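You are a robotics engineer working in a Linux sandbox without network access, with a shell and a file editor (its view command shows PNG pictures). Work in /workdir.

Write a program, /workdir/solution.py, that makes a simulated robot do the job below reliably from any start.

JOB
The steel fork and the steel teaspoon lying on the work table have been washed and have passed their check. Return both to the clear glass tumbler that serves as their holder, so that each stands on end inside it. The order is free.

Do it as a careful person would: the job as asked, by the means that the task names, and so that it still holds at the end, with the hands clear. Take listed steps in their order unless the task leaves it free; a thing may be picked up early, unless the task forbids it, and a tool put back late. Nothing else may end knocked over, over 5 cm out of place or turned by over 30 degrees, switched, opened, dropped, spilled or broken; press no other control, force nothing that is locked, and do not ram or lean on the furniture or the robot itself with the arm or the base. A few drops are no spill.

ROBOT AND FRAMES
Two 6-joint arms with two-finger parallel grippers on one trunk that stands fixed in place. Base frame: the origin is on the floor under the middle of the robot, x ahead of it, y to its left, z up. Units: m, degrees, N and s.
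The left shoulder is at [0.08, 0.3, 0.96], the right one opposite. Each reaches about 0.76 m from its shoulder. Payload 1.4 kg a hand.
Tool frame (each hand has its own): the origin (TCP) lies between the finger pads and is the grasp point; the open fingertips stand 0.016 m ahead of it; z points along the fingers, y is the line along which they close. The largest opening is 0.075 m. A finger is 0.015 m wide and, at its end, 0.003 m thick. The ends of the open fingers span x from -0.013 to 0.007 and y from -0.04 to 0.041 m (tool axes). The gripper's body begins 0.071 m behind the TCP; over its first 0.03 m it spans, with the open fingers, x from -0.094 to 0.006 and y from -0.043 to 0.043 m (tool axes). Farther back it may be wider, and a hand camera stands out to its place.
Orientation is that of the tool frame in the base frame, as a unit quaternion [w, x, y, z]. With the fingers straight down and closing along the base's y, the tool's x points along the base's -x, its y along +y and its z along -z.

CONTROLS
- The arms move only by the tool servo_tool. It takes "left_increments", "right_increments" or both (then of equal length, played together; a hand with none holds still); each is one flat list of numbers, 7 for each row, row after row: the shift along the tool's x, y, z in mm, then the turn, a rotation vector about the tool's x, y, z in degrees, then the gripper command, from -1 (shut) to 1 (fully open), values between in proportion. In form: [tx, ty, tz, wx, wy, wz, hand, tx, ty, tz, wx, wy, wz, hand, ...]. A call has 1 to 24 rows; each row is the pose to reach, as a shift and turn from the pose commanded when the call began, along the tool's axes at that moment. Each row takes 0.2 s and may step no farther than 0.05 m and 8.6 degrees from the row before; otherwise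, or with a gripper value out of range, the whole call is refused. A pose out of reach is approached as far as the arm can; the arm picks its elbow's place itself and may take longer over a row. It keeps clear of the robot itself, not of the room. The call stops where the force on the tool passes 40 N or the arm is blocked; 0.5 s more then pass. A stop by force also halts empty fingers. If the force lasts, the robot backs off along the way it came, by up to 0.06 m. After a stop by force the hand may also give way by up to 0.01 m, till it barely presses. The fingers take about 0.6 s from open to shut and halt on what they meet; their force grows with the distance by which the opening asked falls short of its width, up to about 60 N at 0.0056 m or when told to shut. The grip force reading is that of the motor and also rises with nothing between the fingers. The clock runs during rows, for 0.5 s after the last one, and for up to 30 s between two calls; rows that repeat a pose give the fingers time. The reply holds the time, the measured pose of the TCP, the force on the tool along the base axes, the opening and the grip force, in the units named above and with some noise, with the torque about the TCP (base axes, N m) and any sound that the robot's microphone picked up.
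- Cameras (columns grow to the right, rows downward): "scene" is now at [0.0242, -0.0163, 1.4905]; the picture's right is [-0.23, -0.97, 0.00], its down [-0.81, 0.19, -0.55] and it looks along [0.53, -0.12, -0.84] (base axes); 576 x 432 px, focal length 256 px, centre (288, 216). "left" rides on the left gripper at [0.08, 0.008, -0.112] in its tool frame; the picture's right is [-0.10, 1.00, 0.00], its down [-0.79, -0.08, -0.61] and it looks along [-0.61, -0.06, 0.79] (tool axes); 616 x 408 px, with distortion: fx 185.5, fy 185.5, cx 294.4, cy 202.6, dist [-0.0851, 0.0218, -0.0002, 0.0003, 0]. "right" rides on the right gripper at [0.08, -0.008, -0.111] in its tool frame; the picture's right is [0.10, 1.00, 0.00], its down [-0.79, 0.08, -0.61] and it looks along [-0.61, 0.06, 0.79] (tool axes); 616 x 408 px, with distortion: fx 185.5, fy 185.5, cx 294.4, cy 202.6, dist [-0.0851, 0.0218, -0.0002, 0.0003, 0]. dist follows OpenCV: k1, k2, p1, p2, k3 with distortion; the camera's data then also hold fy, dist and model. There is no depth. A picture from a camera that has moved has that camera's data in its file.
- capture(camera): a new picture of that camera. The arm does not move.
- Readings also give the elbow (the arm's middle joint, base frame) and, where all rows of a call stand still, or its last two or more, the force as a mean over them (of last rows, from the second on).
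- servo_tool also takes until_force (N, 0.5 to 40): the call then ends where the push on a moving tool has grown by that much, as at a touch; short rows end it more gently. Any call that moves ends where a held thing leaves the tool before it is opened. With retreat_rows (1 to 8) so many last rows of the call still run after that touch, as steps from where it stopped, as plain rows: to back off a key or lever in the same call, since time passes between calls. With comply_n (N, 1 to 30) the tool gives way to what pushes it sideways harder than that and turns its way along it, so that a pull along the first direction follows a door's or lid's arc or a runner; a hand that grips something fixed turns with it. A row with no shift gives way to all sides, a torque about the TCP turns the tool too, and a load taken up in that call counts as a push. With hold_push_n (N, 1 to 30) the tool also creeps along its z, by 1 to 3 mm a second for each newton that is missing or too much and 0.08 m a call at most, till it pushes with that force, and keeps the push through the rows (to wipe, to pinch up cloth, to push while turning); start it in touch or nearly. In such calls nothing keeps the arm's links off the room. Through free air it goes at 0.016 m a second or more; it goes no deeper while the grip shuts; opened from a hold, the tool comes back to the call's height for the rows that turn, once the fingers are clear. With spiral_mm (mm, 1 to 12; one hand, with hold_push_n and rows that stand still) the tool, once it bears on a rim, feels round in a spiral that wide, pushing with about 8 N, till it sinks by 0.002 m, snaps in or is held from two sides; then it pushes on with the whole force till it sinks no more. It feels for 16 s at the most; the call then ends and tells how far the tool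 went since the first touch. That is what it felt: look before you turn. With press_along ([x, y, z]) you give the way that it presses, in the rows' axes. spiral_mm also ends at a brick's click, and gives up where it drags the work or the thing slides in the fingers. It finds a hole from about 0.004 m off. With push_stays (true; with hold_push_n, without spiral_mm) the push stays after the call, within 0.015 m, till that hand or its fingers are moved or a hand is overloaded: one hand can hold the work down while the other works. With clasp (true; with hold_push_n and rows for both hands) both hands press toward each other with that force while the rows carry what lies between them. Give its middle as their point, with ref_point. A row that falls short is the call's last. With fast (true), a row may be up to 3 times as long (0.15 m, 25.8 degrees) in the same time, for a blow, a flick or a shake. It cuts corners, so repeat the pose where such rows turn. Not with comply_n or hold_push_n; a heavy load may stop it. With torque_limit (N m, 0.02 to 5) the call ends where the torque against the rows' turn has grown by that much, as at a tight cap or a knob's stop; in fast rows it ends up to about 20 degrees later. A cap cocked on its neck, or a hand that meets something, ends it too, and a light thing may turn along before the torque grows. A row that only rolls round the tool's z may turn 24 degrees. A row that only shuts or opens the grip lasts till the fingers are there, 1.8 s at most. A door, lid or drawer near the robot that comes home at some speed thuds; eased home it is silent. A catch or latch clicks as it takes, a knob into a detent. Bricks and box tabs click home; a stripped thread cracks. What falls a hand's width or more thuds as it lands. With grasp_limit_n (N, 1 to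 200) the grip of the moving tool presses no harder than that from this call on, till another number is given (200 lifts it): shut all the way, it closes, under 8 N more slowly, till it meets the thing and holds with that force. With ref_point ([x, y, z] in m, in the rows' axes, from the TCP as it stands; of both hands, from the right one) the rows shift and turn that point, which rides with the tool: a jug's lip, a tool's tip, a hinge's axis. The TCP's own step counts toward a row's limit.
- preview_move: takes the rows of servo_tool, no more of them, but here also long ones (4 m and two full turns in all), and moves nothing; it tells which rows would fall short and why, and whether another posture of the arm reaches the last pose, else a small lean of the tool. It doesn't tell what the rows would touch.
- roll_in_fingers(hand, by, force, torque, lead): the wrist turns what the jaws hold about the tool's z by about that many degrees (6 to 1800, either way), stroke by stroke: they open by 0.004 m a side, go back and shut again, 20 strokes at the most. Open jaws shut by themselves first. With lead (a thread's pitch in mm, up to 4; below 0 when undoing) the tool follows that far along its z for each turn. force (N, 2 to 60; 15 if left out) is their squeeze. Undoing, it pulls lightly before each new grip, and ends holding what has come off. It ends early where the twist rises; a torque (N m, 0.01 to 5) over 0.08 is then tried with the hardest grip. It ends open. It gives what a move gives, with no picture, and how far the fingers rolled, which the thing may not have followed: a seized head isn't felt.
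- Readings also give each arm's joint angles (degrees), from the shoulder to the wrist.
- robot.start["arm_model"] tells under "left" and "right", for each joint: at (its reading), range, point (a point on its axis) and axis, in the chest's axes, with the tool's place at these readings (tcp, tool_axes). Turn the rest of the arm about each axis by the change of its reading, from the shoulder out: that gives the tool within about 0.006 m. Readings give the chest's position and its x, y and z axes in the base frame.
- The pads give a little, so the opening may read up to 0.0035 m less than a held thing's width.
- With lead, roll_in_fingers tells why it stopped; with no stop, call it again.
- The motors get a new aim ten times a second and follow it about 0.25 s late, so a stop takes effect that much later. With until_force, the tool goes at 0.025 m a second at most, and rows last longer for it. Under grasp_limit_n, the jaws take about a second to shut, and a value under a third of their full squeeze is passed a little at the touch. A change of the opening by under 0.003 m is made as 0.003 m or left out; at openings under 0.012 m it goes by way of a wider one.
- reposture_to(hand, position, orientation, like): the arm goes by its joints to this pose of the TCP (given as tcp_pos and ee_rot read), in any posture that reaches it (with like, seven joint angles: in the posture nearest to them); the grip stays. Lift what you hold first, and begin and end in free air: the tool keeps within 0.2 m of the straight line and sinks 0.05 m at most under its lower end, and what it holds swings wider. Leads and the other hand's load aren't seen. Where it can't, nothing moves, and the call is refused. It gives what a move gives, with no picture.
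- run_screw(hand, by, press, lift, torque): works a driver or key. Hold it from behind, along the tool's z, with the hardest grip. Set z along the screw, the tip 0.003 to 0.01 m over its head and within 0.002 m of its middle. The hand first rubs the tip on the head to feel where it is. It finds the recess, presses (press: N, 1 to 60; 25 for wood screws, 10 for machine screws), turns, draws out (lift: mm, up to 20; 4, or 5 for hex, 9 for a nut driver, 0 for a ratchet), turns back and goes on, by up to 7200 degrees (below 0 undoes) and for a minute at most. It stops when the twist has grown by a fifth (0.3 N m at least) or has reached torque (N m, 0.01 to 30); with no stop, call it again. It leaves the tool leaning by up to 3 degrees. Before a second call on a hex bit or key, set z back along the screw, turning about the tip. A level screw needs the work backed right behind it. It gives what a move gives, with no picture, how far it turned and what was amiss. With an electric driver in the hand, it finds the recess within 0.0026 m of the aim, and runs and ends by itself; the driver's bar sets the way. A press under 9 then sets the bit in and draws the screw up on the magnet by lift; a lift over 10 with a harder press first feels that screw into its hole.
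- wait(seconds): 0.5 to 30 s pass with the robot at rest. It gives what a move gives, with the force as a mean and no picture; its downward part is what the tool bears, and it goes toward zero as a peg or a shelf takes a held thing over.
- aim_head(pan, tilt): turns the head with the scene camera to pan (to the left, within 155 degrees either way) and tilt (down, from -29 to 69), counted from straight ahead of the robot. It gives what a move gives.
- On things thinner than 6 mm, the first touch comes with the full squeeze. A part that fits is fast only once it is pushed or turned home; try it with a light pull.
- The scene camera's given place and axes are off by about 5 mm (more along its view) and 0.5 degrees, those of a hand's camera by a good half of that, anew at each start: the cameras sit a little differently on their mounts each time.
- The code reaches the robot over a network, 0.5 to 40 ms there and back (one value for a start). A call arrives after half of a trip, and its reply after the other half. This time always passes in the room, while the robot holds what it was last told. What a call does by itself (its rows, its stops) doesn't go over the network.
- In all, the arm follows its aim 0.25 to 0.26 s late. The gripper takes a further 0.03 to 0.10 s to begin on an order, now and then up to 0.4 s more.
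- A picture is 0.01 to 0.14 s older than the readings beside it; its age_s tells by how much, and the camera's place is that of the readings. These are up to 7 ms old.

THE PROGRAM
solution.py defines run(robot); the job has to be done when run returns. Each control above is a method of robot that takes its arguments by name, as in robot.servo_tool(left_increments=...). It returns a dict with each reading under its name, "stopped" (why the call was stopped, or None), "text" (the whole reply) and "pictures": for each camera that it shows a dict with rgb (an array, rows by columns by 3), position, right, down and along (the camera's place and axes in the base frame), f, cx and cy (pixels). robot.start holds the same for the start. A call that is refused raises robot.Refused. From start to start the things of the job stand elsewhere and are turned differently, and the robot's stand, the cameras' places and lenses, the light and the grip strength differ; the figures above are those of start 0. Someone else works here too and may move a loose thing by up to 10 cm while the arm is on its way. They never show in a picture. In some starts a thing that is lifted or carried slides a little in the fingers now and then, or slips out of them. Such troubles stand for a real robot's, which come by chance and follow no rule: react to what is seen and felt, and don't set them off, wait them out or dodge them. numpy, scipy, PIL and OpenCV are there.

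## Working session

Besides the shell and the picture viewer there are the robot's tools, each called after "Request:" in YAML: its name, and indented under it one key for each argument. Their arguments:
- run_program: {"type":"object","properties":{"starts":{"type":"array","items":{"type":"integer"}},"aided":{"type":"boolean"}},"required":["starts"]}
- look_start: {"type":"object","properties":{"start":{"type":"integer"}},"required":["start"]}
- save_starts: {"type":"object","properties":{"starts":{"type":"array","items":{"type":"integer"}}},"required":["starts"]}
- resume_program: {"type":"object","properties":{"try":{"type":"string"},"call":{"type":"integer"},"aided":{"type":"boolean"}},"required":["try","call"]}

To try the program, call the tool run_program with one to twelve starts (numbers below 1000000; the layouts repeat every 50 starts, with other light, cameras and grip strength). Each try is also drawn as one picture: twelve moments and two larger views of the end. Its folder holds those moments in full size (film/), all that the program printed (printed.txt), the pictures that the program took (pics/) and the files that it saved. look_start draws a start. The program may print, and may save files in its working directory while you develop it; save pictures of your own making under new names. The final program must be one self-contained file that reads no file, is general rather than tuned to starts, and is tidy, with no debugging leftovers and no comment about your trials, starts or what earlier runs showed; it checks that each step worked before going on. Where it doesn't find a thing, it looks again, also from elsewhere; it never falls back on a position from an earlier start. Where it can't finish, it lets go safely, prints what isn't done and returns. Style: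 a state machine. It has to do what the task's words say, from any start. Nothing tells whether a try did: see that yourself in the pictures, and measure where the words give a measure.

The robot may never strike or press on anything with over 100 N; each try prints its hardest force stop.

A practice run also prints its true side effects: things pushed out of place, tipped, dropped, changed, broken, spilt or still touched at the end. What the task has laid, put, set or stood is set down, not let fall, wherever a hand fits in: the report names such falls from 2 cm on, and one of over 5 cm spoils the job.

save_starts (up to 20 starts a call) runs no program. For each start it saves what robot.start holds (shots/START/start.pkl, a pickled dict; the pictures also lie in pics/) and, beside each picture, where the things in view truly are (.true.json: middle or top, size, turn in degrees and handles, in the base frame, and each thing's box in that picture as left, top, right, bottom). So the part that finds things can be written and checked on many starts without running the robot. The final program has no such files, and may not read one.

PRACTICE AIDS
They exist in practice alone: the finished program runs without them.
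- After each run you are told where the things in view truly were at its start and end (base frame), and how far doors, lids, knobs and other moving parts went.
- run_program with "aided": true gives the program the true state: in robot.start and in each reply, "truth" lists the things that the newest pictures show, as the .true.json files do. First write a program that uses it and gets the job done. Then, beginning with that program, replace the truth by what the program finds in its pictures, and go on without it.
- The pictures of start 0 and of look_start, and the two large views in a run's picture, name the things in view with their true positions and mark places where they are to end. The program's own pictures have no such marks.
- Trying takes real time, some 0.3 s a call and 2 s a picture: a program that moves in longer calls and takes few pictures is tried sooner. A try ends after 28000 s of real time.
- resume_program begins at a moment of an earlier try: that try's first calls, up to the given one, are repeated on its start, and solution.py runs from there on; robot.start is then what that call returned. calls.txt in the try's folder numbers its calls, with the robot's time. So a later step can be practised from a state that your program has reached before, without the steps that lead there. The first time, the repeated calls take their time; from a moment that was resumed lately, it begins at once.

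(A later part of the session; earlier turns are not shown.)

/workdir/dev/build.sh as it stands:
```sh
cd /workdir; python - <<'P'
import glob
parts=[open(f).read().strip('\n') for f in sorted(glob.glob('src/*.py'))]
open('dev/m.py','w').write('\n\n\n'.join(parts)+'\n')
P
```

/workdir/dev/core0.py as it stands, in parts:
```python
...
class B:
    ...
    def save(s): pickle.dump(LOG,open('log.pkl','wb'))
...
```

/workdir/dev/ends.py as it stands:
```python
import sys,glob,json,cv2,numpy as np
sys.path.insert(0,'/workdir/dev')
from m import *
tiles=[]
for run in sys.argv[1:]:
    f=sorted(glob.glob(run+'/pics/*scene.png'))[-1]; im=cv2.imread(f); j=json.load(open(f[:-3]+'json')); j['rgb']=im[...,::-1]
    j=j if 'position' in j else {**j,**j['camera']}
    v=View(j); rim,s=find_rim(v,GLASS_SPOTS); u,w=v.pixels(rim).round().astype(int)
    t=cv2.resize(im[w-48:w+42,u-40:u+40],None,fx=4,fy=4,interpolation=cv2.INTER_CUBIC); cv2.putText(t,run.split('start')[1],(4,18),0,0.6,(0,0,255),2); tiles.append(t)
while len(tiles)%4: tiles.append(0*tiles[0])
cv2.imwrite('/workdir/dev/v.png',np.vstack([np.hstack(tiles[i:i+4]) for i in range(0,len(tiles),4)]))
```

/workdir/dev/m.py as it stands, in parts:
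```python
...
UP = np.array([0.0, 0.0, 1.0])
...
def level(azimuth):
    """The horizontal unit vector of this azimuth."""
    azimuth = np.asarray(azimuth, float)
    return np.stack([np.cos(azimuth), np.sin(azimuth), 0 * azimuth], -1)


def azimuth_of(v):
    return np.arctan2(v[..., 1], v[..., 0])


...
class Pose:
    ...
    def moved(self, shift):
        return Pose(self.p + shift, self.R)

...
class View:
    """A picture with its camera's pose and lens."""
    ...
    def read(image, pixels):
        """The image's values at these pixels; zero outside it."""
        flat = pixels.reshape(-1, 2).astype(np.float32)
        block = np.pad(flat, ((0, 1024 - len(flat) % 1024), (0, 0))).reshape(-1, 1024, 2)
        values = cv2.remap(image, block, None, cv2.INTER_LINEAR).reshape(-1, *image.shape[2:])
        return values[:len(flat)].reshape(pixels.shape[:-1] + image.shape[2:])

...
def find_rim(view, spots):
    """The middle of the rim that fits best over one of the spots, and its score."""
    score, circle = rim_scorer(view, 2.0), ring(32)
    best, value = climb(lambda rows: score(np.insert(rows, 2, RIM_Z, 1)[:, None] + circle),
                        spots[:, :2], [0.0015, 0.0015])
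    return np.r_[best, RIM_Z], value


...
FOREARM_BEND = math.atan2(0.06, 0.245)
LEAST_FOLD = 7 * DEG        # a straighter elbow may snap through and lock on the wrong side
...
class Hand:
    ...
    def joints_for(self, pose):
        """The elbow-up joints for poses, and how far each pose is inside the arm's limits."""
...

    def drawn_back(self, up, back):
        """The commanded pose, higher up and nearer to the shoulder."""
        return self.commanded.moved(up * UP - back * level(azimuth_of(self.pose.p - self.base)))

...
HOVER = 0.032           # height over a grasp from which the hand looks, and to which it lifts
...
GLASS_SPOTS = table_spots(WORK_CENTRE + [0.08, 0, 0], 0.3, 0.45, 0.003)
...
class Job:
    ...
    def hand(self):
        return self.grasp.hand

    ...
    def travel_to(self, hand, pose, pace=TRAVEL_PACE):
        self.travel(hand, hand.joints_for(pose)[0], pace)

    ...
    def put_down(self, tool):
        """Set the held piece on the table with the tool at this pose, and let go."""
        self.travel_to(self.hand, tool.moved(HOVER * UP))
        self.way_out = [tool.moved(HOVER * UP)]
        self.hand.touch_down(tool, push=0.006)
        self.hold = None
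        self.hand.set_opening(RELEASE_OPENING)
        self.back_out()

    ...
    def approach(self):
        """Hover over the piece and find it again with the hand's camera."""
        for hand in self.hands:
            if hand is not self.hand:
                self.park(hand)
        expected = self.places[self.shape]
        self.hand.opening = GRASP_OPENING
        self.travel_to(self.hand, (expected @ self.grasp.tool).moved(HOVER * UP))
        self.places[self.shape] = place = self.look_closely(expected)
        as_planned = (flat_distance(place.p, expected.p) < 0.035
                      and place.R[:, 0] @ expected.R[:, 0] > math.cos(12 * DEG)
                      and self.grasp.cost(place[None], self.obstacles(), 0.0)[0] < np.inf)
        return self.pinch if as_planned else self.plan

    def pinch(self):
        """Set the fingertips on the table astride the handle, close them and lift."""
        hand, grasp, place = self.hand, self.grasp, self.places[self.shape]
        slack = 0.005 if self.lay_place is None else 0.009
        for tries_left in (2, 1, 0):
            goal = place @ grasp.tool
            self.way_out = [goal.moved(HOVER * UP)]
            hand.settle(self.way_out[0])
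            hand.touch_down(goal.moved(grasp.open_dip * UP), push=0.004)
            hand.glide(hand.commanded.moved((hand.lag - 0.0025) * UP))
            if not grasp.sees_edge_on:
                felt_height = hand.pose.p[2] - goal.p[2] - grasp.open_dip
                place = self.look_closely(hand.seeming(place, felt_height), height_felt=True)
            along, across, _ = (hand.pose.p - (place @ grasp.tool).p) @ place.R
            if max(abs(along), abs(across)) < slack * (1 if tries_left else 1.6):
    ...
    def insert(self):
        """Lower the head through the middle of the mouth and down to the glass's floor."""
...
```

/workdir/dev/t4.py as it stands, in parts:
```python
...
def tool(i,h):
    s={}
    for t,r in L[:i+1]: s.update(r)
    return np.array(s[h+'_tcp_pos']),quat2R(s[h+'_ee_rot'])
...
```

```bash
cd /workdir; cp -r src dev/src_044; grep -n "HOVER" src/*; python - <<'E'
p='src/30_arm.py'; s=open(p).read()
s=s.replace('''    def drawn_back(self, up, back):
''','''    def raised(self, pose, height):
        """A pose higher up, and drawn in a little where the elbow would come nearly straight."""
        pose = pose.moved(height * UP)
        fold = self.joints_for(pose)[0][2] - FOREARM_BEND
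        back = np.interp(fold, [LEAST_FOLD, 3 * LEAST_FOLD], [0.01, 0])
        return pose.moved(-back * level(azimuth_of(pose.p - self.base)))

    def drawn_back(self, up, back):
''')
open(p,'w').write(s)
p='src/50_job.py'; s=open(p).read()
s=s.replace('''        self.travel_to(self.hand, tool.moved(HOVER * UP))
        self.way_out = [tool.moved(HOVER * UP)]
''','''        hover = self.hand.raised(tool, HOVER)
        self.travel_to(self.hand, hover)
        self.way_out = [hover]
''')
s=s.replace("self.travel_to(self.hand, (expected @ self.grasp.tool).moved(HOVER * UP))","self.travel_to(self.hand, self.hand.raised(expected @ self.grasp.tool, HOVER))")
s=s.replace("self.way_out = [goal.moved(HOVER * UP)]","self.way_out = [hand.raised(goal, HOVER)]")
open(p,'w').write(s)
E
sh dev/mk.sh; grep -n "HOVER" src/*; awk 'length>100' dev/m.py; cat dev/sum2.sh; cat dev/pin.py
```

```text
src/40_plan.py:3:HOVER = 0.032           # height over a grasp from which the hand looks, and to which it lifts
src/40_plan.py:118:                           self.hand.spare_reach(poses.moved(HOVER * UP)))
src/50_job.py:116:        self.travel_to(self.hand, tool.moved(HOVER * UP))
src/50_job.py:117:        self.way_out = [tool.moved(HOVER * UP)]
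src/50_job.py:261:        self.travel_to(self.hand, (expected @ self.grasp.tool).moved(HOVER * UP))
src/50_job.py:274:            self.way_out = [goal.moved(HOVER * UP)]
src/40_plan.py:3:HOVER = 0.032           # height over a grasp from which the hand looks, and to which it lifts
src/40_plan.py:118:                           self.hand.spare_reach(poses.moved(HOVER * UP)))
src/50_job.py:116:        hover = self.hand.raised(tool, HOVER)
src/50_job.py:262:        self.travel_to(self.hand, self.hand.raised(expected @ self.grasp.tool, HOVER))
src/50_job.py:275:            self.way_out = [hand.raised(goal, HOVER)]
for d in "$@"; do python - "$d" <<'Q'
import re,sys
d=sys.argv[1]; t=open(d+'/trace.txt').read()
f=lambda p: re.findall(p,t)
print(d[5:],'near',' '.join(x[1:] for x in f(r'find_near \w+ (\S+)')),'| rim',' '.join(x[1:] for x in f(r'sight_rim (\S+)')),'| rel',[(g,e.split(),z) for g,e,z in f(r'release call \d+ t \d+ gap (\S+) true-model\S+ \[(.*?)\] z \[(\S+),')].__repr__().replace("'",''),'| scouts',len(f('\nscout')),'| stand',' '.join(x for x in f(r'find_standing \w+ (\S+)')[-3:]))
Q
done
import sys,pickle,numpy as np
sys.path.insert(0,'dev'); from m import *
np.set_printoptions(precision=1,suppress=True,linewidth=200)
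run=sys.argv[1]; a,b=int(sys.argv[2]),int(sys.argv[3])
L=[x for x in pickle.load(open(run+'/log.pkl','rb')) if x[0]!='mark']; T={}
class R: start=L[0][2]
Hs={h:Hand(R,h) for h in('left','right')}
for n,(k,kw,r) in enumerate(L):
    for t in r.get('truth',[]):
        if 'centre' in t: T[t['name']]=t
    if k!='servo_tool':
        if a<=n<=b: print(n,k)
        continue
    h='left' if 'left_increments' in kw else 'right'; H=Hs[h]
    inc=np.array(kw[h+'_increments']).reshape(-1,7)
    poses=H.commanded@Pose(inc[:,:3]/1000,turn(inc[:,3:6]*DEG)); H.reading=r
    H.commanded=H.pose if r['stopped'] or any('out of reach' in a for a in r) else poses[-1]
    if a<=n<=b:
        t=T[sys.argv[4]]
        print(n,len(inc),'cmd',(H.commanded.p-[0,0,.9])*1000,'read',(H.pose.p-[0,0,.9])*1000,'rot',rotation_vector(H.commanded.R.T@H.pose.R)/DEG,'el',r[h+'_joint angles'][3],'F',np.round(r[h+'_wrist_force']),'w',round(r[h+'_width']*1000,1),t['centre'][:2],t['tilt'])
```

Request:
resume_program:
  try: "044_start418"
  call: 11
  aided: true

```text
start 418: the program ran to its end; ended at 274 s after 133 calls; force stops 0; side effects: none; picture: runs/049_start418/film.png
truly, at the start (base frame, m): fork middle [0.59, 0.122, 0.911], turned 13.0 degrees; tumbler top [0.768, -0.087, 0.912], turned 160.0 degrees; teaspoon middle [0.576, -0.116, 0.907], turned -16.0 degrees; cutlery drawer middle [0.556, 0.077, 0.768], slid to 0.0 (shut 0.0, open 0.34); utensil drawer middle [0.556, -0.5, 0.768], slid to 0.0 (shut 0.0, open 0.34)
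truly, at the end (base frame, m): fork middle [0.795, -0.077, 0.992], turned -159.0 degrees; tumbler top [0.768, -0.087, 0.912], turned 160.0 degrees; teaspoon middle [0.795, -0.077, 0.975], turned -112.0 degrees; utensil drawer middle [0.556, -0.5, 0.768], slid to 0.0 (shut 0.0, open 0.34)
truly, parts that move: cutlery drawer slides from 0 (shut) to 340 (open) mm: 0 at the start, 0 to 0 on the way, 0 at the end; utensil drawer slides from 0 (shut) to 340 (open) mm: 0 at the start, 0 to 0 on the way, 0 at the end; wire clamp lever turns from 0 (shut) to 155 (open) degrees: -0 at the start, -0 to -0 on the way, -0 at the end; wooden jar lid turns from 0 (shut) to 125 (open) degrees: -0 at the start, -0 to -0 on the way, -0 at the end; wire clamp bow slides from 0 (shut) to 9 (open) mm: 1.5 at the start, 1.5 to 1.5 on the way, 1.5 at the end
Setback in step 'sight': the right hand was stopped: stopped in row 8 (right hand): the held thing left the tool; the commanded pose is now the measured one
The teaspoon stands in the glass.
The fork stands in the glass.
```

```bash
cd /workdir; python dev/pin.py runs/049_start418 0 26 teaspoon; grep -v "find_lying\|find_rim" runs/049_start418/trace.txt | cut -c1-170 | head -70
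```

```text
0 start
1 aim_head
2 capture
3 14 cmd [ 454.8 -347.7  151.7] read [ 454.2 -351.1  156. ] rot [ 0.2 -1.  -0.3] el 76.5 F [-8.  1. -5.] w 30.0 [0.652, -0.113] 13
4 14 cmd [ 634.7 -114.6   48.5] read [ 638.6 -120.5   50.9] rot [ 0.3 -0.8 -0.5] el 39.4 F [12.  5.  3.] w 30.0 [0.652, -0.113] 13
5 capture
6 2 cmd [ 632.3 -100.5   46.1] read [ 634.7 -105.9   51.4] rot [-0.1 -1.1 -0.6] el 39.5 F [-7. -3. -2.] w 30.0 [0.652, -0.113] 13
7 4 cmd [ 644.9 -103.5   22.6] read [ 644.7 -106.    28.7] rot [ 0.2 -0.8 -0.5] el 38.6 F [-8. -3. -2.] w 30.0 [0.652, -0.113] 13
8 2 cmd [ 644.9 -103.5   18.6] read [ 648.2 -105.4   28. ] rot [-0.2 -1.4 -0.4] el 38.4 F [12.  5.  5.] w 30.0 [0.652, -0.113] 13
9 3 cmd [ 644.9 -103.5   25.5] read [ 648.  -105.5   33.7] rot [-0.1 -1.7 -0.2] el 37.5 F [-9. -4. -1.] w 30.0 [0.652, -0.113] 13
10 capture
11 4 cmd [ 636.1 -106.4   48.5] read [ 638.8 -109.3   38.3] rot [ 0.9  0.  -0.8] el 36.0 F [8. 2. 0.] w 30.0 [0.652, -0.113] 13
12 2 cmd [ 632.4 -104.8   58.7] read [ 635.4 -108.9   48.8] rot [ 0.9  0.1 -0.7] el 34.7 F [-1.  0. -2.] w 30.0 [0.652, -0.113] 13
13 12 cmd [ 635.  -107.7   22.6] read [ 637.1 -110.9   27.2] rot [ 0.6 -0.4 -0.6] el 44.6 F [8. 3. 5.] w 30.0 [0.652, -0.113] 13
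14 2 cmd [ 635.  -107.7   18.6] read [ 636.9 -111.    27. ] rot [ 0.5 -0.8 -0.6] el 45.9 F [5. 4. 4.] w 30.0 [0.652, -0.113] 13
15 2 cmd [ 635.  -107.7   24.5] read [ 636.8 -110.7   28. ] rot [ 0.5 -0.8 -0.6] el 46.0 F [-6. -2. -2.] w 30.0 [0.652, -0.113] 13
16 capture
17 5 cmd [ 635.  -107.7   19.7] read [ 639.8 -110.2   26.5] rot [ 0.1 -1.4 -0.3] el 46.6 F [7. 3. 4.] w 5.5 [0.652, -0.115] 5
18 8 cmd [ 635.  -107.7   48.5] read [ 637.3 -111.2   54.4] rot [ 0.2 -1.2 -0.4] el 38.3 F [-8. -2. -2.] w 5.5 [0.649, -0.117] 5
19 16 cmd [ 451.4 -167.9   48.5] read [ 453.8 -171.2   44.7] rot [ 0.3 -0.4 -0.3] el 90.7 F [-1. -2. -1.] w 5.5 [0.463, -0.187] 5
20 5 cmd [ 451.4 -167.9   20.5] read [ 454.8 -171.8   24.5] rot [-0.5 -0.4  0.3] el 95.3 F [0. 0. 1.] w 5.5 [0.463, -0.187] 6
21 1 cmd [ 451.4 -167.9   16.5] read [ 454.7 -171.8   22.2] rot [-0.5 -0.4  0.3] el 95.7 F [-2. -1.  2.] w 5.5 [0.463, -0.187] 6
22 1 cmd [ 451.4 -167.9   12.5] read [ 455.1 -171.7   21.7] rot [-0.6 -0.5  0.4] el 95.9 F [1. 2. 5.] w 5.5 [0.463, -0.187] 6
23 4 cmd [ 451.4 -167.9   12.5] read [ 456.1 -171.3   22. ] rot [-0.8 -0.5  0.7] el 96.0 F [-1.  0.  0.] w 24.4 [0.464, -0.186] 0
24 5 cmd [ 451.4 -167.9   48.5] read [ 452.7 -172.8   42.7] rot [ 0.6 -0.6 -0.6] el 91.1 F [ 1. -1. -2.] w 24.4 [0.464, -0.186] 0
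25 18 cmd [ 243.8 -519.   179.6] read [ 245.  -519.9  180.6] rot [ 0.2 -0.7  0.3] el 110.3 F [-1.  1. -4.] w 24.4 [0.464, -0.186] 0
26 aim_head
rise call 0 t 0   
survey call 0 t 0   
    look scene call 2 
plan call 2 t 29   
      grasp right z [ 0.64  0.13 -0.75] x [-0.77  0.11 -0.63] st 0.078 awk 1.8 lay (array([ 0.46, -0.18,  0.9 ]), -60) 1.1s
approach call 2 t 29   
    look right call 5 
      find_near teaspoon 0.62 at [ 0.66  -0.106  0.91 ] hd -14 err [8 7 3] yaw -16.0 tilt 13 z [0.897, 0.918]
pinch call 5 t 39   
    look right call 10 
      find_near teaspoon 0.56 at [ 0.65 -0.11  0.92] hd -13 err [-2  3 13] yaw -16.0 tilt 13 z [0.897, 0.918]
    look right call 16 
      find_near teaspoon 0.53 at [ 0.654 -0.111  0.917] hd -13 err [ 2  2 10] yaw -16.0 tilt 13 z [0.897, 0.918]
      find_near teaspoon/down 0.57 at [ 0.651 -0.11   0.918] hd -12 err [-1  3 11] yaw -16.0 tilt 13 z [0.897, 0.918]
      find_near teaspoon/edge 0.44 at [ 0.645 -0.114  0.918] hd -21 err [-7 -1 11] yaw -16.0 tilt 13 z [0.897, 0.918]
      find_near teaspoon/edge 0.44 at [ 0.65  -0.114  0.918] hd -13 err [-2 -1 11] yaw -16.0 tilt 13 z [0.897, 0.918]
lay call 18 t 58 gap 5.5  
survey call 24 t 68   
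    look scene call 27 
plan call 27 t 73   
      grasp right z [-0.12  0.   -0.99] x [ 0.99  0.   -0.12] st 0.094 awk 0.0 lay None 0.0s
approach call 27 t 73   
    look right call 30 
      find_near teaspoon 0.85 at [ 0.461 -0.177  0.908] hd -61 err [-3  9  1] yaw -61.0 tilt 0 z [0.9, 0.914]
pinch call 30 t 82   
    look right call 37 
      find_near teaspoon 0.82 at [ 0.46  -0.18   0.908] hd -61 err [-4  6  1] yaw -61.0 tilt 0 z [0.9, 0.914]
sight call 39 t 94 gap 6.3  
   !! 40 stopped in row 8 (right hand): the held thing left the tool; the commanded pose is now the measured one None []
  SETBACK Setback('the right hand was stopped: stopped in row 8 (right hand): the held thing left the tool; the commanded pose is now the measured one')
recover call 41 t 97 gap 0.0  
survey call 42 t 99   
    look scene call 46 
plan call 46 t 107   
      grasp right z [-0.12  0.14 -0.98] x [ 0.99  0.02 -0.12] st 0.094 awk 0.2 lay None 0.0s
approach call 46 t 107   
    look right call 49 
      find_near teaspoon 0.85 at [ 0.511 -0.134  0.907] hd -86 err [-2 11  0] yaw -84.0 tilt 18 z [0.896, 0.919]
pinch call 49 t 116   
    look right call 55 
      find_near teaspoon 0.78 at [ 0.511 -0.137  0.909] hd -86 err [-2  8  2] yaw -84.0 tilt 18 z [0.896, 0.919]
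sight call 57 t 127 gap 6.5  
    look right call 59 
      sight_rim 0.76 give [0.6 4.2 0.4] glass [-9 -4]
insert call 59 t 131 gap 6.5 true-model(ahead,left,up) [ 2 -2 -3] z [1.017, 1.147] tilt 60 lag 1 cost 1.0
    look scene call 63 true-model(ahead,left,up) [ 2 -3 -2] z [1.02, 1.161] tilt 89 lag 5
release call 71 t 149 gap 6.5 true-model(ahead,left,up) [ 2 -4 -2] z [0.909, 1.05] tilt 78 lag 8 
survey call 75 t 160   
    look scene call 78 
      find_standing teaspoon 0.56 at [ 0.778 -0.088  0.968] hd -159 err [-3 -3  0] yaw -157.0 tilt 56 z [0.905, 1.031]
plan call 78 t 166   
      grasp left z [ 0.5   0.   -0.87] x [-0.87  0.   -0.5 ] st 0.102 awk 0.9 lay (array([ 0.43, -0.03,  0.9 ]), -90) 1.5s
approach call 78 t 166   
    look left call 80 
      find_near fork 0.74 at [0.596 0.119 0.903] hd 13 err [ 6 -3 -8] yaw 13.0 tilt 0 z [0.9, 0.922]
plan call 80 t 175   
      grasp left z [ 0.5  -0.15 -0.85] x [-0.87 -0.09 -0.49] st 0.102 awk 1.2 lay (array([ 0.43, -0.03,  0.9 ]), -75) 1.6s
approach call 80 t 175   
    look left call 82 
      find_near fork 0.79 at [0.601 0.121 0.908] hd 12 err [11 -1 -3] yaw 13.0 tilt 0 z [0.9, 0.922]
pinch call 82 t 180   
    look left call 89 
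      find_near fork 0.76 at [0.594 0.122 0.912] hd 12 err [4 0 1] yaw 13.0 tilt 0 z [0.9, 0.922]
lay call 91 t 192 gap 5.9  
survey call 97 t 204   
    look scene call 101 
      find_standing teaspoon 0.56 at [ 0.777 -0.088  0.968] hd -159 err [-4 -3  0] yaw -157.0 tilt 56 z [0.905, 1.031]
plan call 101 t 212   
      grasp right z [-0.34  0.   -0.94] x [ 0.94  0.   -0.34] st 0.126 awk 0.3 lay None 0.0s
approach call 101 t 212   
```

```bash
cd /workdir; sh dev/build.sh; cp dev/m.py solution.py; cp solution.py dev/final_050.py; grep -c "spy\|truth" solution.py; md5sum solution.py
```

```text
0
406d74a80364f30784b09299ecbfa20d  solution.py
```

Request:
run_program:
  starts: [424,425,426,427,428,429,430,431,432,433,434,435]

```text
start 424: the program ran to its end; ended at 177 s after 95 calls; force stops 0; side effects: none; picture: runs/050_start424/film.png
truly, at the start (base frame, m): fork middle [0.474, 0.24, 0.911], turned -117.0 degrees; tumbler top [0.735, -0.014, 0.912], turned 119.0 degrees; teaspoon middle [0.581, -0.108, 0.907], turned 15.0 degrees; utensil drawer middle [0.606, -0.45, 0.768], slid to 0.0 (shut 0.0, open 0.34); cutlery drawer middle [0.606, 0.127, 0.768], slid to 0.0 (shut 0.0, open 0.34)
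truly, at the end (base frame, m): fork middle [0.761, -0.032, 0.99], turned 147.0 degrees; teaspoon middle [0.764, -0.017, 0.976], turned -131.0 degrees
truly, parts that move: utensil drawer slides from 0 (shut) to 340 (open) mm: 0 at the start, 0 to 0 on the way, 0 at the end; cutlery drawer slides from 0 (shut) to 340 (open) mm: 0 at the start, 0 to 0 on the way, 0 at the end; wire clamp lever turns from 0 (shut) to 155 (open) degrees: -0 at the start, -0 to -0 on the way, -0 at the end; wooden jar lid turns from 0 (shut) to 125 (open) degrees: -0 at the start, -0 to -0 on the way, -0 at the end; wire clamp loop turns from 0 (shut) to 235 (open) degrees: -0.3 at the start, -0.3 to -0.3 on the way, -0.3 at the end; wire clamp bow slides from 0 (shut) to 9 (open) mm: 1.5 at the start, 1.5 to 1.5 on the way, 1.5 at the end
The teaspoon stands in the glass.
The fork stands in the glass.

start 425: the program ran to its end; ended at 135 s after 79 calls; force stops 0; side effects: none; picture: runs/050_start425/film.png
truly, at the start (base frame, m): fork middle [0.413, 0.244, 0.911], turned 142.0 degrees; tumbler top [0.723, 0.047, 0.912], turned 74.0 degrees; teaspoon middle [0.327, -0.149, 0.907], turned -79.0 degrees; utensil drawer middle [0.506, -0.5, 0.768], slid to 0.0 (shut 0.0, open 0.34); cutlery drawer middle [0.506, 0.077, 0.768], slid to 0.0 (shut 0.0, open 0.34)
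truly, at the end (base frame, m): fork middle [0.751, 0.032, 0.99], turned 151.0 degrees; teaspoon middle [0.751, 0.039, 0.975], turned -147.0 degrees; utensil drawer middle [0.506, -0.5, 0.768], slid to 0.0 (shut 0.0, open 0.34)
truly, parts that move: utensil drawer slides from 0 (shut) to 340 (open) mm: 0 at the start, 0 to 0 on the way, 0 at the end; cutlery drawer slides from 0 (shut) to 340 (open) mm: 0 at the start, 0 to 0 on the way, 0 at the end; wire clamp lever turns from 0 (shut) to 155 (open) degrees: -0 at the start, -0 to -0 on the way, -0 at the end; wire clamp bow slides from 0 (shut) to 9 (open) mm: 1.5 at the start, 1.5 to 1.5 on the way, 1.5 at the end; wooden jar lid turns from 0 (shut) to 125 (open) degrees: -0 at the start, -0 to -0 on the way, -0 at the end
The teaspoon stands in the glass.
The fork stands in the glass.

start 426: the program ran to its end; ended at 126 s after 69 calls; force stops 0; side effects: none; picture: runs/050_start426/film.png
truly, at the start (base frame, m): fork middle [0.382, 0.09, 0.911], turned 41.0 degrees; tumbler top [0.585, 0.145, 0.912], turned 121.0 degrees; teaspoon middle [0.347, -0.104, 0.907], turned -90.0 degrees; tumbler middle [0.585, 0.145, 0.946], turned 121.0 degrees; cutlery drawer middle [0.506, 0.127, 0.768], slid to 0.0 (shut 0.0, open 0.34); utensil drawer middle [0.506, -0.45, 0.768], slid to 0.0 (shut 0.0, open 0.34)
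truly, at the end (base frame, m): fork middle [0.613, 0.128, 0.991], turned 157.0 degrees; teaspoon middle [0.609, 0.159, 0.975], turned -99.0 degrees; utensil drawer middle [0.506, -0.45, 0.768], slid to 0.0 (shut 0.0, open 0.34)
truly, parts that move: cutlery drawer slides from 0 (shut) to 340 (open) mm: 0 at the start, 0 to 0 on the way, 0 at the end; utensil drawer slides from 0 (shut) to 340 (open) mm: 0 at the start, 0 to 0 on the way, 0 at the end; wire clamp bow slides from 0 (shut) to 9 (open) mm: 1.5 at the start, 1.5 to 1.5 on the way, 1.5 at the end; wire clamp lever turns from 0 (shut) to 155 (open) degrees: -0 at the start, -0 to -0 on the way, -0 at the end; wooden jar lid turns from 0 (shut) to 125 (open) degrees: -0 at the start, -0 to -0 on the way, -0 at the end
The teaspoon stands in the glass.
The fork stands in the glass.

start 427: the program ran to its end; ended at 128 s after 68 calls; force stops 0; side effects: none; picture: runs/050_start427/film.png
truly, at the start (base frame, m): fork middle [0.434, 0.225, 0.911], turned -167.0 degrees; tumbler top [0.735, -0.077, 0.912], turned 104.0 degrees; teaspoon middle [0.479, -0.144, 0.907], turned 124.0 degrees; utensil drawer middle [0.506, -0.55, 0.768], slid to 0.0 (shut 0.0, open 0.34); cutlery drawer middle [0.506, 0.027, 0.768], slid to 0.0 (shut 0.0, open 0.34)
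truly, at the end (base frame, m): fork middle [0.761, -0.089, 0.994], turned 150.0 degrees; tumbler top [0.735, -0.077, 0.912], turned 104.0 degrees; teaspoon middle [0.758, -0.088, 0.973], turned -154.0 degrees; utensil drawer middle [0.506, -0.55, 0.768], slid to 0.0 (shut 0.0, open 0.34)
truly, parts that move: utensil drawer slides from 0 (shut) to 340 (open) mm: 0 at the start, 0 to 0 on the way, 0 at the end; cutlery drawer slides from 0 (shut) to 340 (open) mm: 0 at the start, 0 to 0 on the way, 0 at the end; wire clamp lever turns from 0 (shut) to 155 (open) degrees: -0 at the start, -0 to -0 on the way, -0 at the end; wire clamp bow slides from 0 (shut) to 9 (open) mm: 1.5 at the start, 1.5 to 1.5 on the way, 1.5 at the end; wooden jar lid turns from 0 (shut) to 125 (open) degrees: -0 at the start, -0 to -0 on the way, -0 at the end
The teaspoon stands in the glass.
The fork stands in the glass.

start 428: the program ran to its end; ended at 151 s after 75 calls; force stops 0; side effects: none; picture: runs/050_start428/film.png
truly, at the start (base frame, m): fork middle [0.489, -0.1, 0.911], turned -86.0 degrees; tumbler top [0.818, -0.214, 0.912], turned 22.0 degrees; teaspoon middle [0.449, -0.286, 0.907], turned -177.0 degrees; cutlery drawer middle [0.606, -0.073, 0.768], slid to 0.0 (shut 0.0, open 0.34)
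truly, at the end (base frame, m): fork middle [0.842, -0.206, 0.994], turned -162.0 degrees; tumbler top [0.818, -0.214, 0.912], turned 23.0 degrees; teaspoon middle [0.845, -0.206, 0.976], turned -153.0 degrees
truly, parts that move: cutlery drawer slides from 0 (shut) to 340 (open) mm: 0 at the start, 0 to 0 on the way, 0 at the end; utensil drawer slides from 0 (shut) to 340 (open) mm: 0 at the start, 0 to 0 on the way, 0 at the end; wire clamp lever turns from 0 (shut) to 155 (open) degrees: -0 at the start, -0 to -0 on the way, -0 at the end; wire clamp bow slides from 0 (shut) to 9 (open) mm: 1.5 at the start, 1.5 to 1.5 on the way, 1.5 at the end; wooden jar lid turns from 0 (shut) to 125 (open) degrees: -0 at the start, -0 to -0 on the way, -0 at the end; wire clamp loop turns from 0 (shut) to 235 (open) degrees: -0.3 at the start, -0.3 to -0.3 on the way, -0.3 at the end
Setback in step 'approach': the teaspoon is not where it was seen
The teaspoon stands in the glass.
The fork stands in the glass.

start 429: the program ran to its end; ended at 197 s after 106 calls; force stops 0; side effects: none; picture: runs/050_start429/film.png
truly, at the start (base frame, m): fork middle [0.492, 0.087, 0.911], turned -124.0 degrees; tumbler top [0.706, -0.109, 0.912], turned -27.0 degrees; teaspoon middle [0.446, -0.126, 0.907], turned -144.0 degrees; utensil drawer middle [0.606, -0.5, 0.768], slid to 0.0 (shut 0.0, open 0.34); cutlery drawer middle [0.606, 0.077, 0.768], slid to 0.0 (shut 0.0, open 0.34); tumbler middle [0.706, -0.109, 0.946], turned -27.0 degrees
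truly, at the end (base frame, m): fork middle [0.729, -0.099, 0.994], turned -159.0 degrees; tumbler top [0.706, -0.109, 0.912], turned -27.0 degrees; teaspoon middle [0.733, -0.101, 0.975], turned -140.0 degrees
truly, parts that move: utensil drawer slides from 0 (shut) to 340 (open) mm: 0 at the start, 0 to 0 on the way, 0 at the end; cutlery drawer slides from 0 (shut) to 340 (open) mm: 0 at the start, 0 to 0 on the way, 0 at the end; wire clamp lever turns from 0 (shut) to 155 (open) degrees: -0 at the start, -0 to -0 on the way, -0 at the end; wooden jar lid turns from 0 (shut) to 125 (open) degrees: -0 at the start, -0 to -0 on the way, -0 at the end
Setback in step 'pinch': the fork is not in the fingers
The teaspoon stands in the glass.
The fork stands in the glass.

start 430: the program ran to its end; ended at 187 s after 99 calls; force stops 0; side effects: none; picture: runs/050_start430/film.png
truly, at the start (base frame, m): fork middle [0.505, 0.142, 0.911], turned -67.0 degrees; tumbler top [0.764, -0.028, 0.912], turned -140.0 degrees; teaspoon middle [0.525, -0.099, 0.907], turned 116.0 degrees; utensil drawer middle [0.606, -0.45, 0.768], slid to 0.0 (shut 0.0, open 0.34); cutlery drawer middle [0.606, 0.127, 0.768], slid to 0.0 (shut 0.0, open 0.34)
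truly, at the end (base frame, m): fork middle [0.794, -0.034, 0.99], turned 168.0 degrees; tumbler top [0.764, -0.028, 0.912], turned -140.0 degrees; teaspoon middle [0.793, -0.022, 0.976], turned -119.0 degrees
truly, parts that move: utensil drawer slides from 0 (shut) to 340 (open) mm: 0 at the start, 0 to 0 on the way, 0 at the end; cutlery drawer slides from 0 (shut) to 340 (open) mm: 0 at the start, 0 to 0 on the way, 0 at the end; wire clamp lever turns from 0 (shut) to 155 (open) degrees: -0 at the start, -0 to -0 on the way, -0 at the end; wooden jar lid turns from 0 (shut) to 125 (open) degrees: -0 at the start, -0 to -0 on the way, -0 at the end; wire clamp bow slides from 0 (shut) to 9 (open) mm: 1.5 at the start, 1.5 to 1.5 on the way, 1.5 at the end
The teaspoon stands in the glass.
The fork stands in the glass.

start 431: the program ran to its end; ended at 205 s after 108 calls; force stops 0; side effects: none; picture: runs/050_start431/film.png
truly, at the start (base frame, m): fork middle [0.517, 0.141, 0.911], turned -75.0 degrees; tumbler top [0.744, -0.062, 0.912], turned 143.0 degrees; teaspoon middle [0.59, -0.081, 0.907], turned -131.0 degrees; utensil drawer middle [0.606, -0.55, 0.768], slid to 0.0 (shut 0.0, open 0.34); cutlery drawer middle [0.606, 0.027, 0.768], slid to 0.0 (shut 0.0, open 0.34)
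truly, at the end (base frame, m): fork middle [0.77, -0.079, 0.99], turned 149.0 degrees; tumbler top [0.744, -0.062, 0.912], turned 143.0 degrees; teaspoon middle [0.775, -0.068, 0.978], turned -173.0 degrees
truly, parts that move: utensil drawer slides from 0 (shut) to 340 (open) mm: 0 at the start, 0 to 0 on the way, 0 at the end; cutlery drawer slides from 0 (shut) to 340 (open) mm: 0 at the start, 0 to 0 on the way, 0 at the end; wire clamp bow slides from 0 (shut) to 9 (open) mm: 1.5 at the start, 1.5 to 1.5 on the way, 1.5 at the end; wire clamp lever turns from 0 (shut) to 155 (open) degrees: -0 at the start, -0 to -0 on the way, -0 at the end; wooden jar lid turns from 0 (shut) to 125 (open) degrees: -0 at the start, -0 to -0 on the way, -0 at the end; wire clamp loop turns from 0 (shut) to 235 (open) degrees: -0.3 at the start, -0.3 to -0.3 on the way, -0.3 at the end
The teaspoon stands in the glass.
The fork stands in the glass.

start 432: the program ran to its end; ended at 165 s after 93 calls; force stops 0; side effects: none; picture: runs/050_start432/film.png
truly, at the start (base frame, m): fork middle [0.507, 0.239, 0.911], turned -71.0 degrees; tumbler top [0.695, 0.055, 0.912], turned 122.0 degrees; teaspoon middle [0.473, -0.008, 0.907], turned -147.0 degrees; utensil drawer middle [0.506, -0.5, 0.768], slid to 0.0 (shut 0.0, open 0.34); cutlery drawer middle [0.506, 0.077, 0.768], slid to 0.0 (shut 0.0, open 0.34)
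truly, at the end (base frame, m): fork middle [0.726, 0.057, 0.991], turned 180.0 degrees; tumbler top [0.695, 0.055, 0.912], turned 122.0 degrees; teaspoon middle [0.726, 0.049, 0.979], turned -172.0 degrees; utensil drawer middle [0.506, -0.5, 0.768], slid to 0.0 (shut 0.0, open 0.34)
truly, parts that move: utensil drawer slides from 0 (shut) to 340 (open) mm: 0 at the start, 0 to 0 on the way, 0 at the end; cutlery drawer slides from 0 (shut) to 340 (open) mm: 0 at the start, 0 to 0 on the way, 0 at the end; wire clamp bow slides from 0 (shut) to 9 (open) mm: 1.5 at the start, 1.5 to 1.5 on the way, 1.5 at the end; wire clamp lever turns from 0 (shut) to 155 (open) degrees: -0 at the start, -0 to -0 on the way, -0 at the end; wooden jar lid turns from 0 (shut) to 125 (open) degrees: -0 at the start, -0 to -0 on the way, -0 at the end
The teaspoon stands in the glass.
The fork stands in the glass.

start 433: the program ran to its end; ended at 173 s after 90 calls; force stops 0; side effects: none; picture: runs/050_start433/film.png
truly, at the start (base frame, m): fork middle [0.563, 0.193, 0.911], turned -102.0 degrees; tumbler top [0.749, -0.029, 0.912], turned 178.0 degrees; teaspoon middle [0.459, -0.237, 0.907], turned -157.0 degrees; cutlery drawer middle [0.556, 0.077, 0.768], slid to 0.0 (shut 0.0, open 0.34); utensil drawer middle [0.556, -0.5, 0.768], slid to 0.0 (shut 0.0, open 0.34)
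truly, at the end (base frame, m): fork middle [0.756, 0.002, 0.991], turned -134.0 degrees; tumbler top [0.736, -0.022, 0.912], turned -178.0 degrees; teaspoon middle [0.749, -0.017, 0.969], turned -141.0 degrees; utensil drawer middle [0.556, -0.5, 0.768], slid to 0.0 (shut 0.0, open 0.34)
truly, parts that move: cutlery drawer slides from 0 (shut) to 340 (open) mm: 0 at the start, 0 to 0 on the way, 0 at the end; utensil drawer slides from 0 (shut) to 340 (open) mm: 0 at the start, 0 to 0 on the way, 0 at the end; wire clamp lever turns from 0 (shut) to 155 (open) degrees: -0 at the start, -0 to -0 on the way, -0 at the end; wire clamp bow slides from 0 (shut) to 9 (open) mm: 1.5 at the start, 1.5 to 1.5 on the way, 1.5 at the end; wooden jar lid turns from 0 (shut) to 125 (open) degrees: -0 at the start, -0 to -0 on the way, -0 at the end; wire clamp loop turns from 0 (shut) to 235 (open) degrees: -0.3 at the start, -0.3 to -0.3 on the way, -0.3 at the end
Setback in step 'approach': the teaspoon is not where it was seen
The teaspoon stands in the glass.
The fork stands in the glass.

start 434: the program ran to its end; ended at 140 s after 77 calls; force stops 0; side effects: none; picture: runs/050_start434/film.png
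truly, at the start (base frame, m): fork middle [0.495, 0.324, 0.911], turned 125.0 degrees; tumbler top [0.684, 0.147, 0.912], turned -38.0 degrees; teaspoon middle [0.427, -0.006, 0.907], turned -74.0 degrees; utensil drawer middle [0.556, -0.45, 0.768], slid to 0.0 (shut 0.0, open 0.34)
truly, at the end (base frame, m): fork middle [0.715, 0.143, 0.99], turned 173.0 degrees; tumbler top [0.684, 0.147, 0.912], turned -38.0 degrees; teaspoon middle [0.713, 0.149, 0.976], turned -128.0 degrees; utensil drawer middle [0.556, -0.45, 0.768], slid to 0.0 (shut 0.0, open 0.34)
truly, parts that move: utensil drawer slides from 0 (shut) to 340 (open) mm: 0 at the start, 0 to 0 on the way, 0 at the end; cutlery drawer slides from 0 (shut) to 340 (open) mm: 0 at the start, 0 to 0 on the way, 0 at the end; wire clamp lever turns from 0 (shut) to 155 (open) degrees: -0 at the start, -0 to -0 on the way, -0 at the end; wooden jar lid turns from 0 (shut) to 125 (open) degrees: -0 at the start, -0 to -0 on the way, -0 at the end
The teaspoon stands in the glass.
The fork stands in the glass.

start 435: the program ran to its end; ended at 175 s after 97 calls; force stops 0; side effects: none; picture: runs/050_start435/film.png
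truly, at the start (base frame, m): fork middle [0.429, 0.15, 0.911], turned -2.0 degrees; tumbler top [0.735, 0.023, 0.912], turned 65.0 degrees; teaspoon middle [0.468, -0.189, 0.907], turned -68.0 degrees; cutlery drawer middle [0.506, 0.127, 0.768], slid to 0.0 (shut 0.0, open 0.34); utensil drawer middle [0.506, -0.45, 0.768], slid to 0.0 (shut 0.0, open 0.34)
truly, at the end (base frame, m): fork middle [0.762, 0.008, 0.991], turned 154.0 degrees; tumbler top [0.735, 0.023, 0.912], turned 65.0 degrees; teaspoon middle [0.764, 0.024, 0.976], turned -121.0 degrees; utensil drawer middle [0.506, -0.45, 0.768], slid to 0.0 (shut 0.0, open 0.34)
truly, parts that move: cutlery drawer slides from 0 (shut) to 340 (open) mm: 0 at the start, 0 to 0 on the way, 0 at the end; utensil drawer slides from 0 (shut) to 340 (open) mm: 0 at the start, 0 to 0 on the way, 0 at the end; wire clamp bow slides from 0 (shut) to 9 (open) mm: 1.5 at the start, 1.5 to 1.5 on the way, 1.5 at the end; wooden jar lid turns from 0 (shut) to 125 (open) degrees: -0 at the start, -0 to -0 on the way, -0 at the end; wire clamp lever turns from 0 (shut) to 155 (open) degrees: -0 at the start, -0 to -0 on the way, -0 at the end
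The teaspoon stands in the glass.
The fork stands in the glass.
```

```bash
cd /workdir; python dev/ends.py runs/050*; awk '{printf "%s:%s ", $1, substr($4,1,3)}' runs/050_start433/calls.txt; ls runs/050_start433/pics | grep png | tr '\n' ' '
```

```text
1:ser 2:ser 3:ser 4:ser 5:aim 6:cap 7:ser 8:cap 9:ser 10:aim 11:cap 12:ser 13:cap 14:ser 15:ser 16:ser 17:ser 18:ser 19:cap 20:ser 21:ser 22:ser 23:cap 24:ser 25:ser 26:ser 27:cap 28:ser 29:ser 30:ser 31:ser 32:ser 33:ser 34:ser 35:ser 36:ser 37:ser 38:ser 39:ser 40:ser 41:ser 42:aim 43:cap 44:ser 45:cap 46:ser 47:ser 48:ser 49:ser 50:ser 51:ser 52:ser 53:ser 54:cap 55:ser 56:ser 57:ser 58:ser 59:ser 60:ser 61:ser 62:ser 63:ser 64:ser 65:ser 66:cap 67:ser 68:ser 69:ser 70:ser 71:cap 72:ser 73:ser 74:cap 75:ser 76:ser 77:ser 78:ser 79:ser 80:ser 81:ser 82:ser 83:ser 84:ser 85:ser 86:ser 87:ser 88:ser 89:aim 90:cap 000_left.png 000_right.png 000_scene.png 007_scene.png 010_right.png 014_scene.png 017_right.png 024_right.png 029_right.png 034_scene.png 054_scene.png 057_left.png 067_left.png 081_left.png 088_left.png 091_scene.png 110_scene.png 
```

View /workdir/dev/v.png

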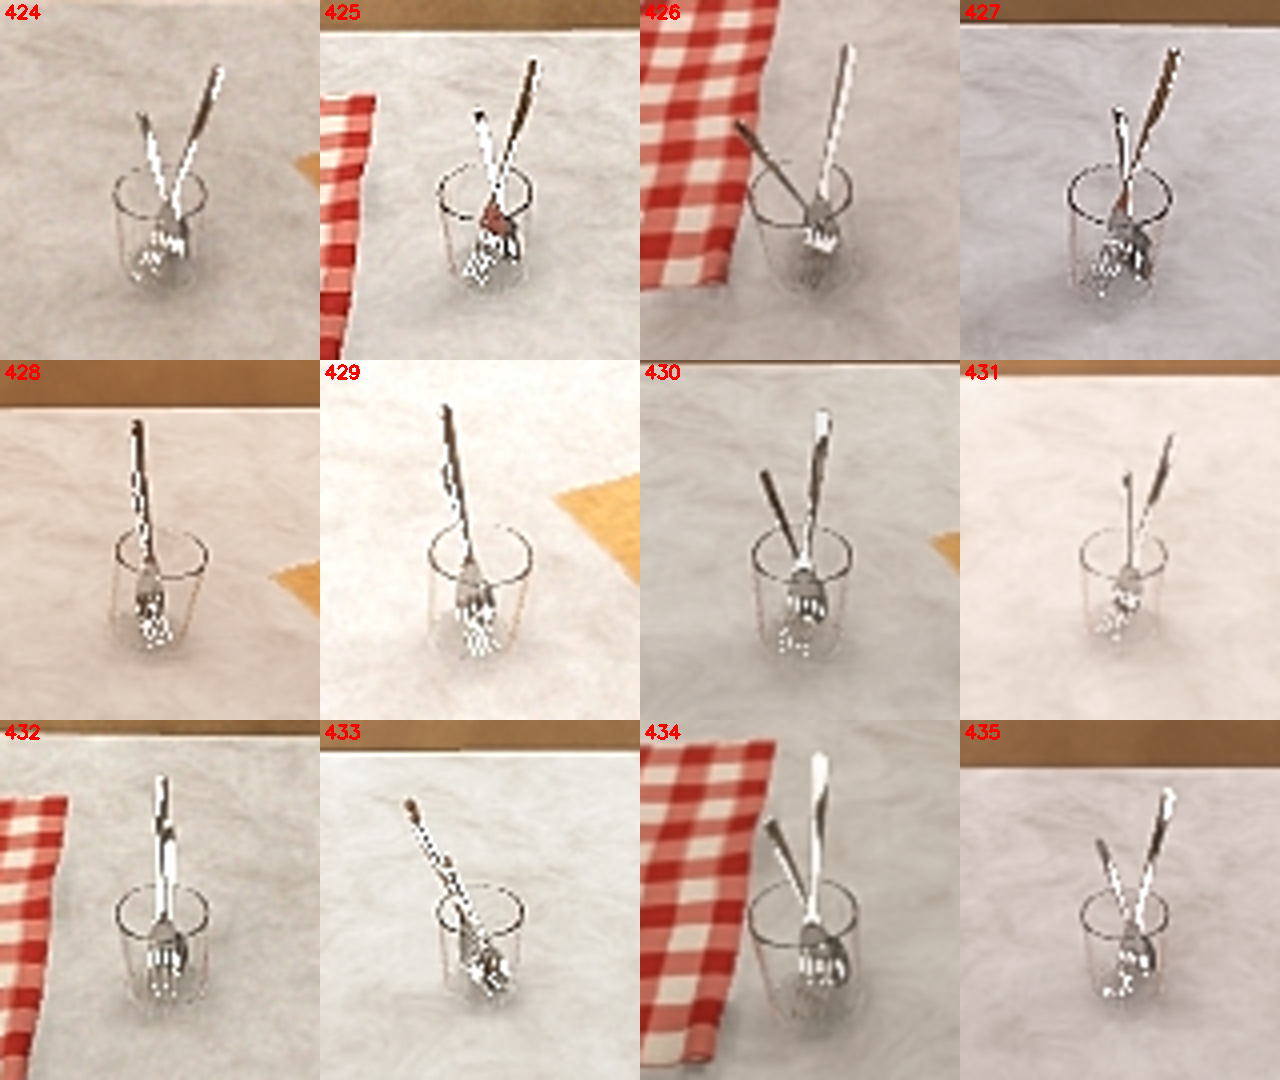

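```bash
cd /workdir; cat > dev/t_rim.py <<'E'
import sys,json,glob,numpy as np
from PIL import Image
sys.path.insert(0,'dev'); from m import *
for f in sorted(glob.glob(sys.argv[1]+'/pics/*_scene.png'))[1:]:
    d=json.load(open(f[:-4]+'.json')); d['rgb']=np.array(Image.open(f).convert('RGB'))
    try: r,s=find_rim(View(d),GLASS_SPOTS); print(f[-13:],r.round(4),round(float(s),2))
    except Exception as e: print(f,repr(e),list(d)); break
E
python dev/t_rim.py runs/050_start433; python - <<'E'
from PIL import Image
ims=[Image.open(f'/workdir/runs/050_start433/pics/{n}_scene.png').convert('RGB').crop((240,70,360,190)).resize((360,360),Image.BICUBIC) for n in('054','091','110')]
ims.append(Image.open('/workdir/runs/050_start433/pics/088_left.png').convert('RGB').resize((544,360)))
W=Image.new('RGB',(sum(i.width for i in ims),360)); x=0
for i in ims: W.paste(i,(x,0)); x+=i.width
W.save('/workdir/dev/v2.png')
E
```

```text
007_scene.png [ 0.7456 -0.0176  0.992 ] 0.86
014_scene.png [ 0.7456 -0.0165  0.992 ] 0.88
034_scene.png [ 0.7456 -0.0184  0.992 ] 0.81
054_scene.png [ 0.7449 -0.0188  0.992 ] 0.87
091_scene.png [ 0.7449 -0.0195  0.992 ] 0.78
110_scene.png [ 0.7299 -0.0105  0.992 ] 0.76
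```

View /workdir/dev/v2.png

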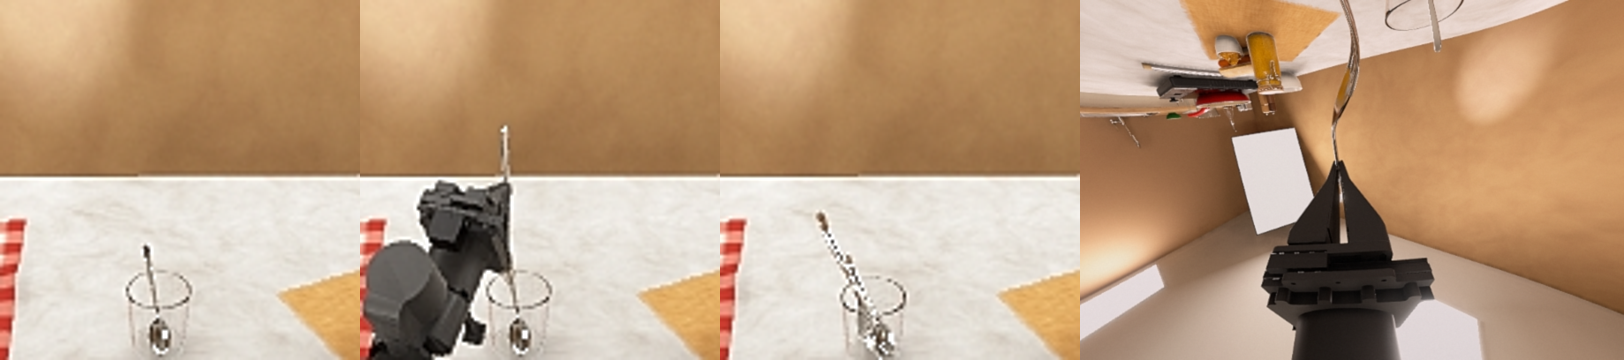

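```bash
cd /workdir; cat > dev/t_roll.py <<'E'
import sys,glob,re,pickle,numpy as np
n=0; rows=[]
for d in sorted(glob.glob('runs/0[2-4]*')):
    try: t=open(d+'/trace.txt').read()
    except: continue
    try: L=[x for x in pickle.load(open(d+'/log.pkl','rb')) if x[0]!='mark']
    except: continue
    G=[];g=None
    for k,kw,r in L:
        for q in r.get('truth',[]):
            if q['name']=='tumbler' and 'top' in q: g=np.array(q['top'][:2])
        G.append(g)
    lines=t.splitlines()
    for i,l in enumerate(lines):
        m=re.match(r'insert call (\d+) t \d+ gap (\S+) true-model\S+ \[(.*?)\] z \[(\S+), (\S+)\]',l)
        if not m: continue
        nxt=[re.match(r'(survey|sight) call (\d+)',x) for x in lines[i+1:]]
        j=next((k for k,x in enumerate(nxt) if x),None)
        if j is None: continue
        end=int(nxt[j][2]); a=int(m[1]); seg='\n'.join(lines[i:i+1+j])
        mv=np.linalg.norm(G[min(end,len(G)-1)]-G[a])*1000 if G[a] is not None else -1
        piece='fork' if float(m[5])-float(m[4])>0.145 else 'spoon'
        rows.append((d[5:],piece,float(m[2]),m[3],round(mv),'SETBACK' in seg, re.findall(r"Setback\('(.{0,50})",seg)))
print(len(rows))
g=np.array([r[2] for r in rows]); print(np.histogram(g,[0,1,2,3,4,5,6,7,8,9,12]))
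for r in rows:
    if r[2]<4.5 or r[4]>4: print(r)
E
python dev/t_roll.py
```

```text
219
(array([ 0,  5,  8,  0,  0,  1, 98, 43, 64,  0]), array([ 0,  1,  2,  3,  4,  5,  6,  7,  8,  9, 12]))
('022_start83', 'spoon', 1.6, '-1  0 -4', 0, False, [])
('022_start83', 'fork', 2.4, ' -7 -15   1', 0, True, ['the left hand was stopped: stopped in row 6 (left '])
('022_start83', 'fork', 2.4, '-16 -18  -8', 0, True, ["the fork met something on its way down')"])
('022_start83', 'fork', 2.4, '-17 -16  -8', 0, True, ['the left hand was stopped: stopped in row 8 (left '])
('022_start83', 'fork', 2.4, '  2  -5 -11', 0, False, [])
('022_start95', 'fork', 2.7, '-1  0 -4', 0, False, [])
('023_start83', 'spoon', 2.0, ' 10 -16   1', 0, True, ['the left hand was stopped: stopped in row 16 (left', 'the left hand was stopped: stopped in row 7 (left '])
('024_start53', 'spoon', 1.8, '-5 -3 -3', 0, False, [])
('024_start88', 'fork', 2.4, ' 5 -2 -5', 0, False, [])
('025_start115', 'spoon', 6.3, '10  4 -5', 6, False, [])
('025_start83', 'fork', 2.4, ' 6 -1 -7', 0, False, [])
('027_start203', 'spoon', 1.6, ' 7  7 -4', 0, False, [])
('031_start222', 'spoon', 1.7, '-5 -1 -1', 1, False, [])
('039_start230', 'spoon', 1.7, '-3 -3 -3', 1, False, [])
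('040_start236', 'spoon', 6.5, ' 1 -2 -4', 11, True, ['the right hand was stopped: stopped in row 17 (rig'])
('040_start236', 'spoon', 6.3, ' 0 -1 -2', 12, False, [])
('040_start236', 'fork', 8.2, '-9  6 -4', 10, False, [])
('043_start236', 'fork', 7.8, '-6  6 -4', 7, False, [])
```

```bash
cd /workdir; sed -n 72,90p runs/050_start433/calls.txt | tr '\n' ';'; cat > solution.py <<'E'
def run(robot):
    s = robot.start
    print({k: v for k, v in s.items() if k in ("left_tcp_pos", "left_ee_rot", "left_wrist_force", "left_width")})
    for t in s.get("truth", []):
        if t["name"] in ("teaspoon", "tumbler", "fork"):
            print({k: t[k] for k in t if k in ("name", "centre", "top", "yaw", "tilt", "foot_top_z")})
E
```

```text
72 139.3 s servo_tool;73 140.0 s servo_tool;74 140.0 s capture;75 141.4 s servo_tool;76 143.2 s servo_tool;77 144.3 s servo_tool;78 145.4 s servo_tool;79 146.9 s servo_tool;80 148.7 s servo_tool;81 151.0 s servo_tool;82 152.5 s servo_tool;83 154.0 s servo_tool;84 156.7 s servo_tool;85 160.4 s servo_tool;86 164.1 s servo_tool;87 167.9 s servo_tool;88 171.6 s servo_tool;89 172.6 s aim_head;90 172.6 s capture;
```

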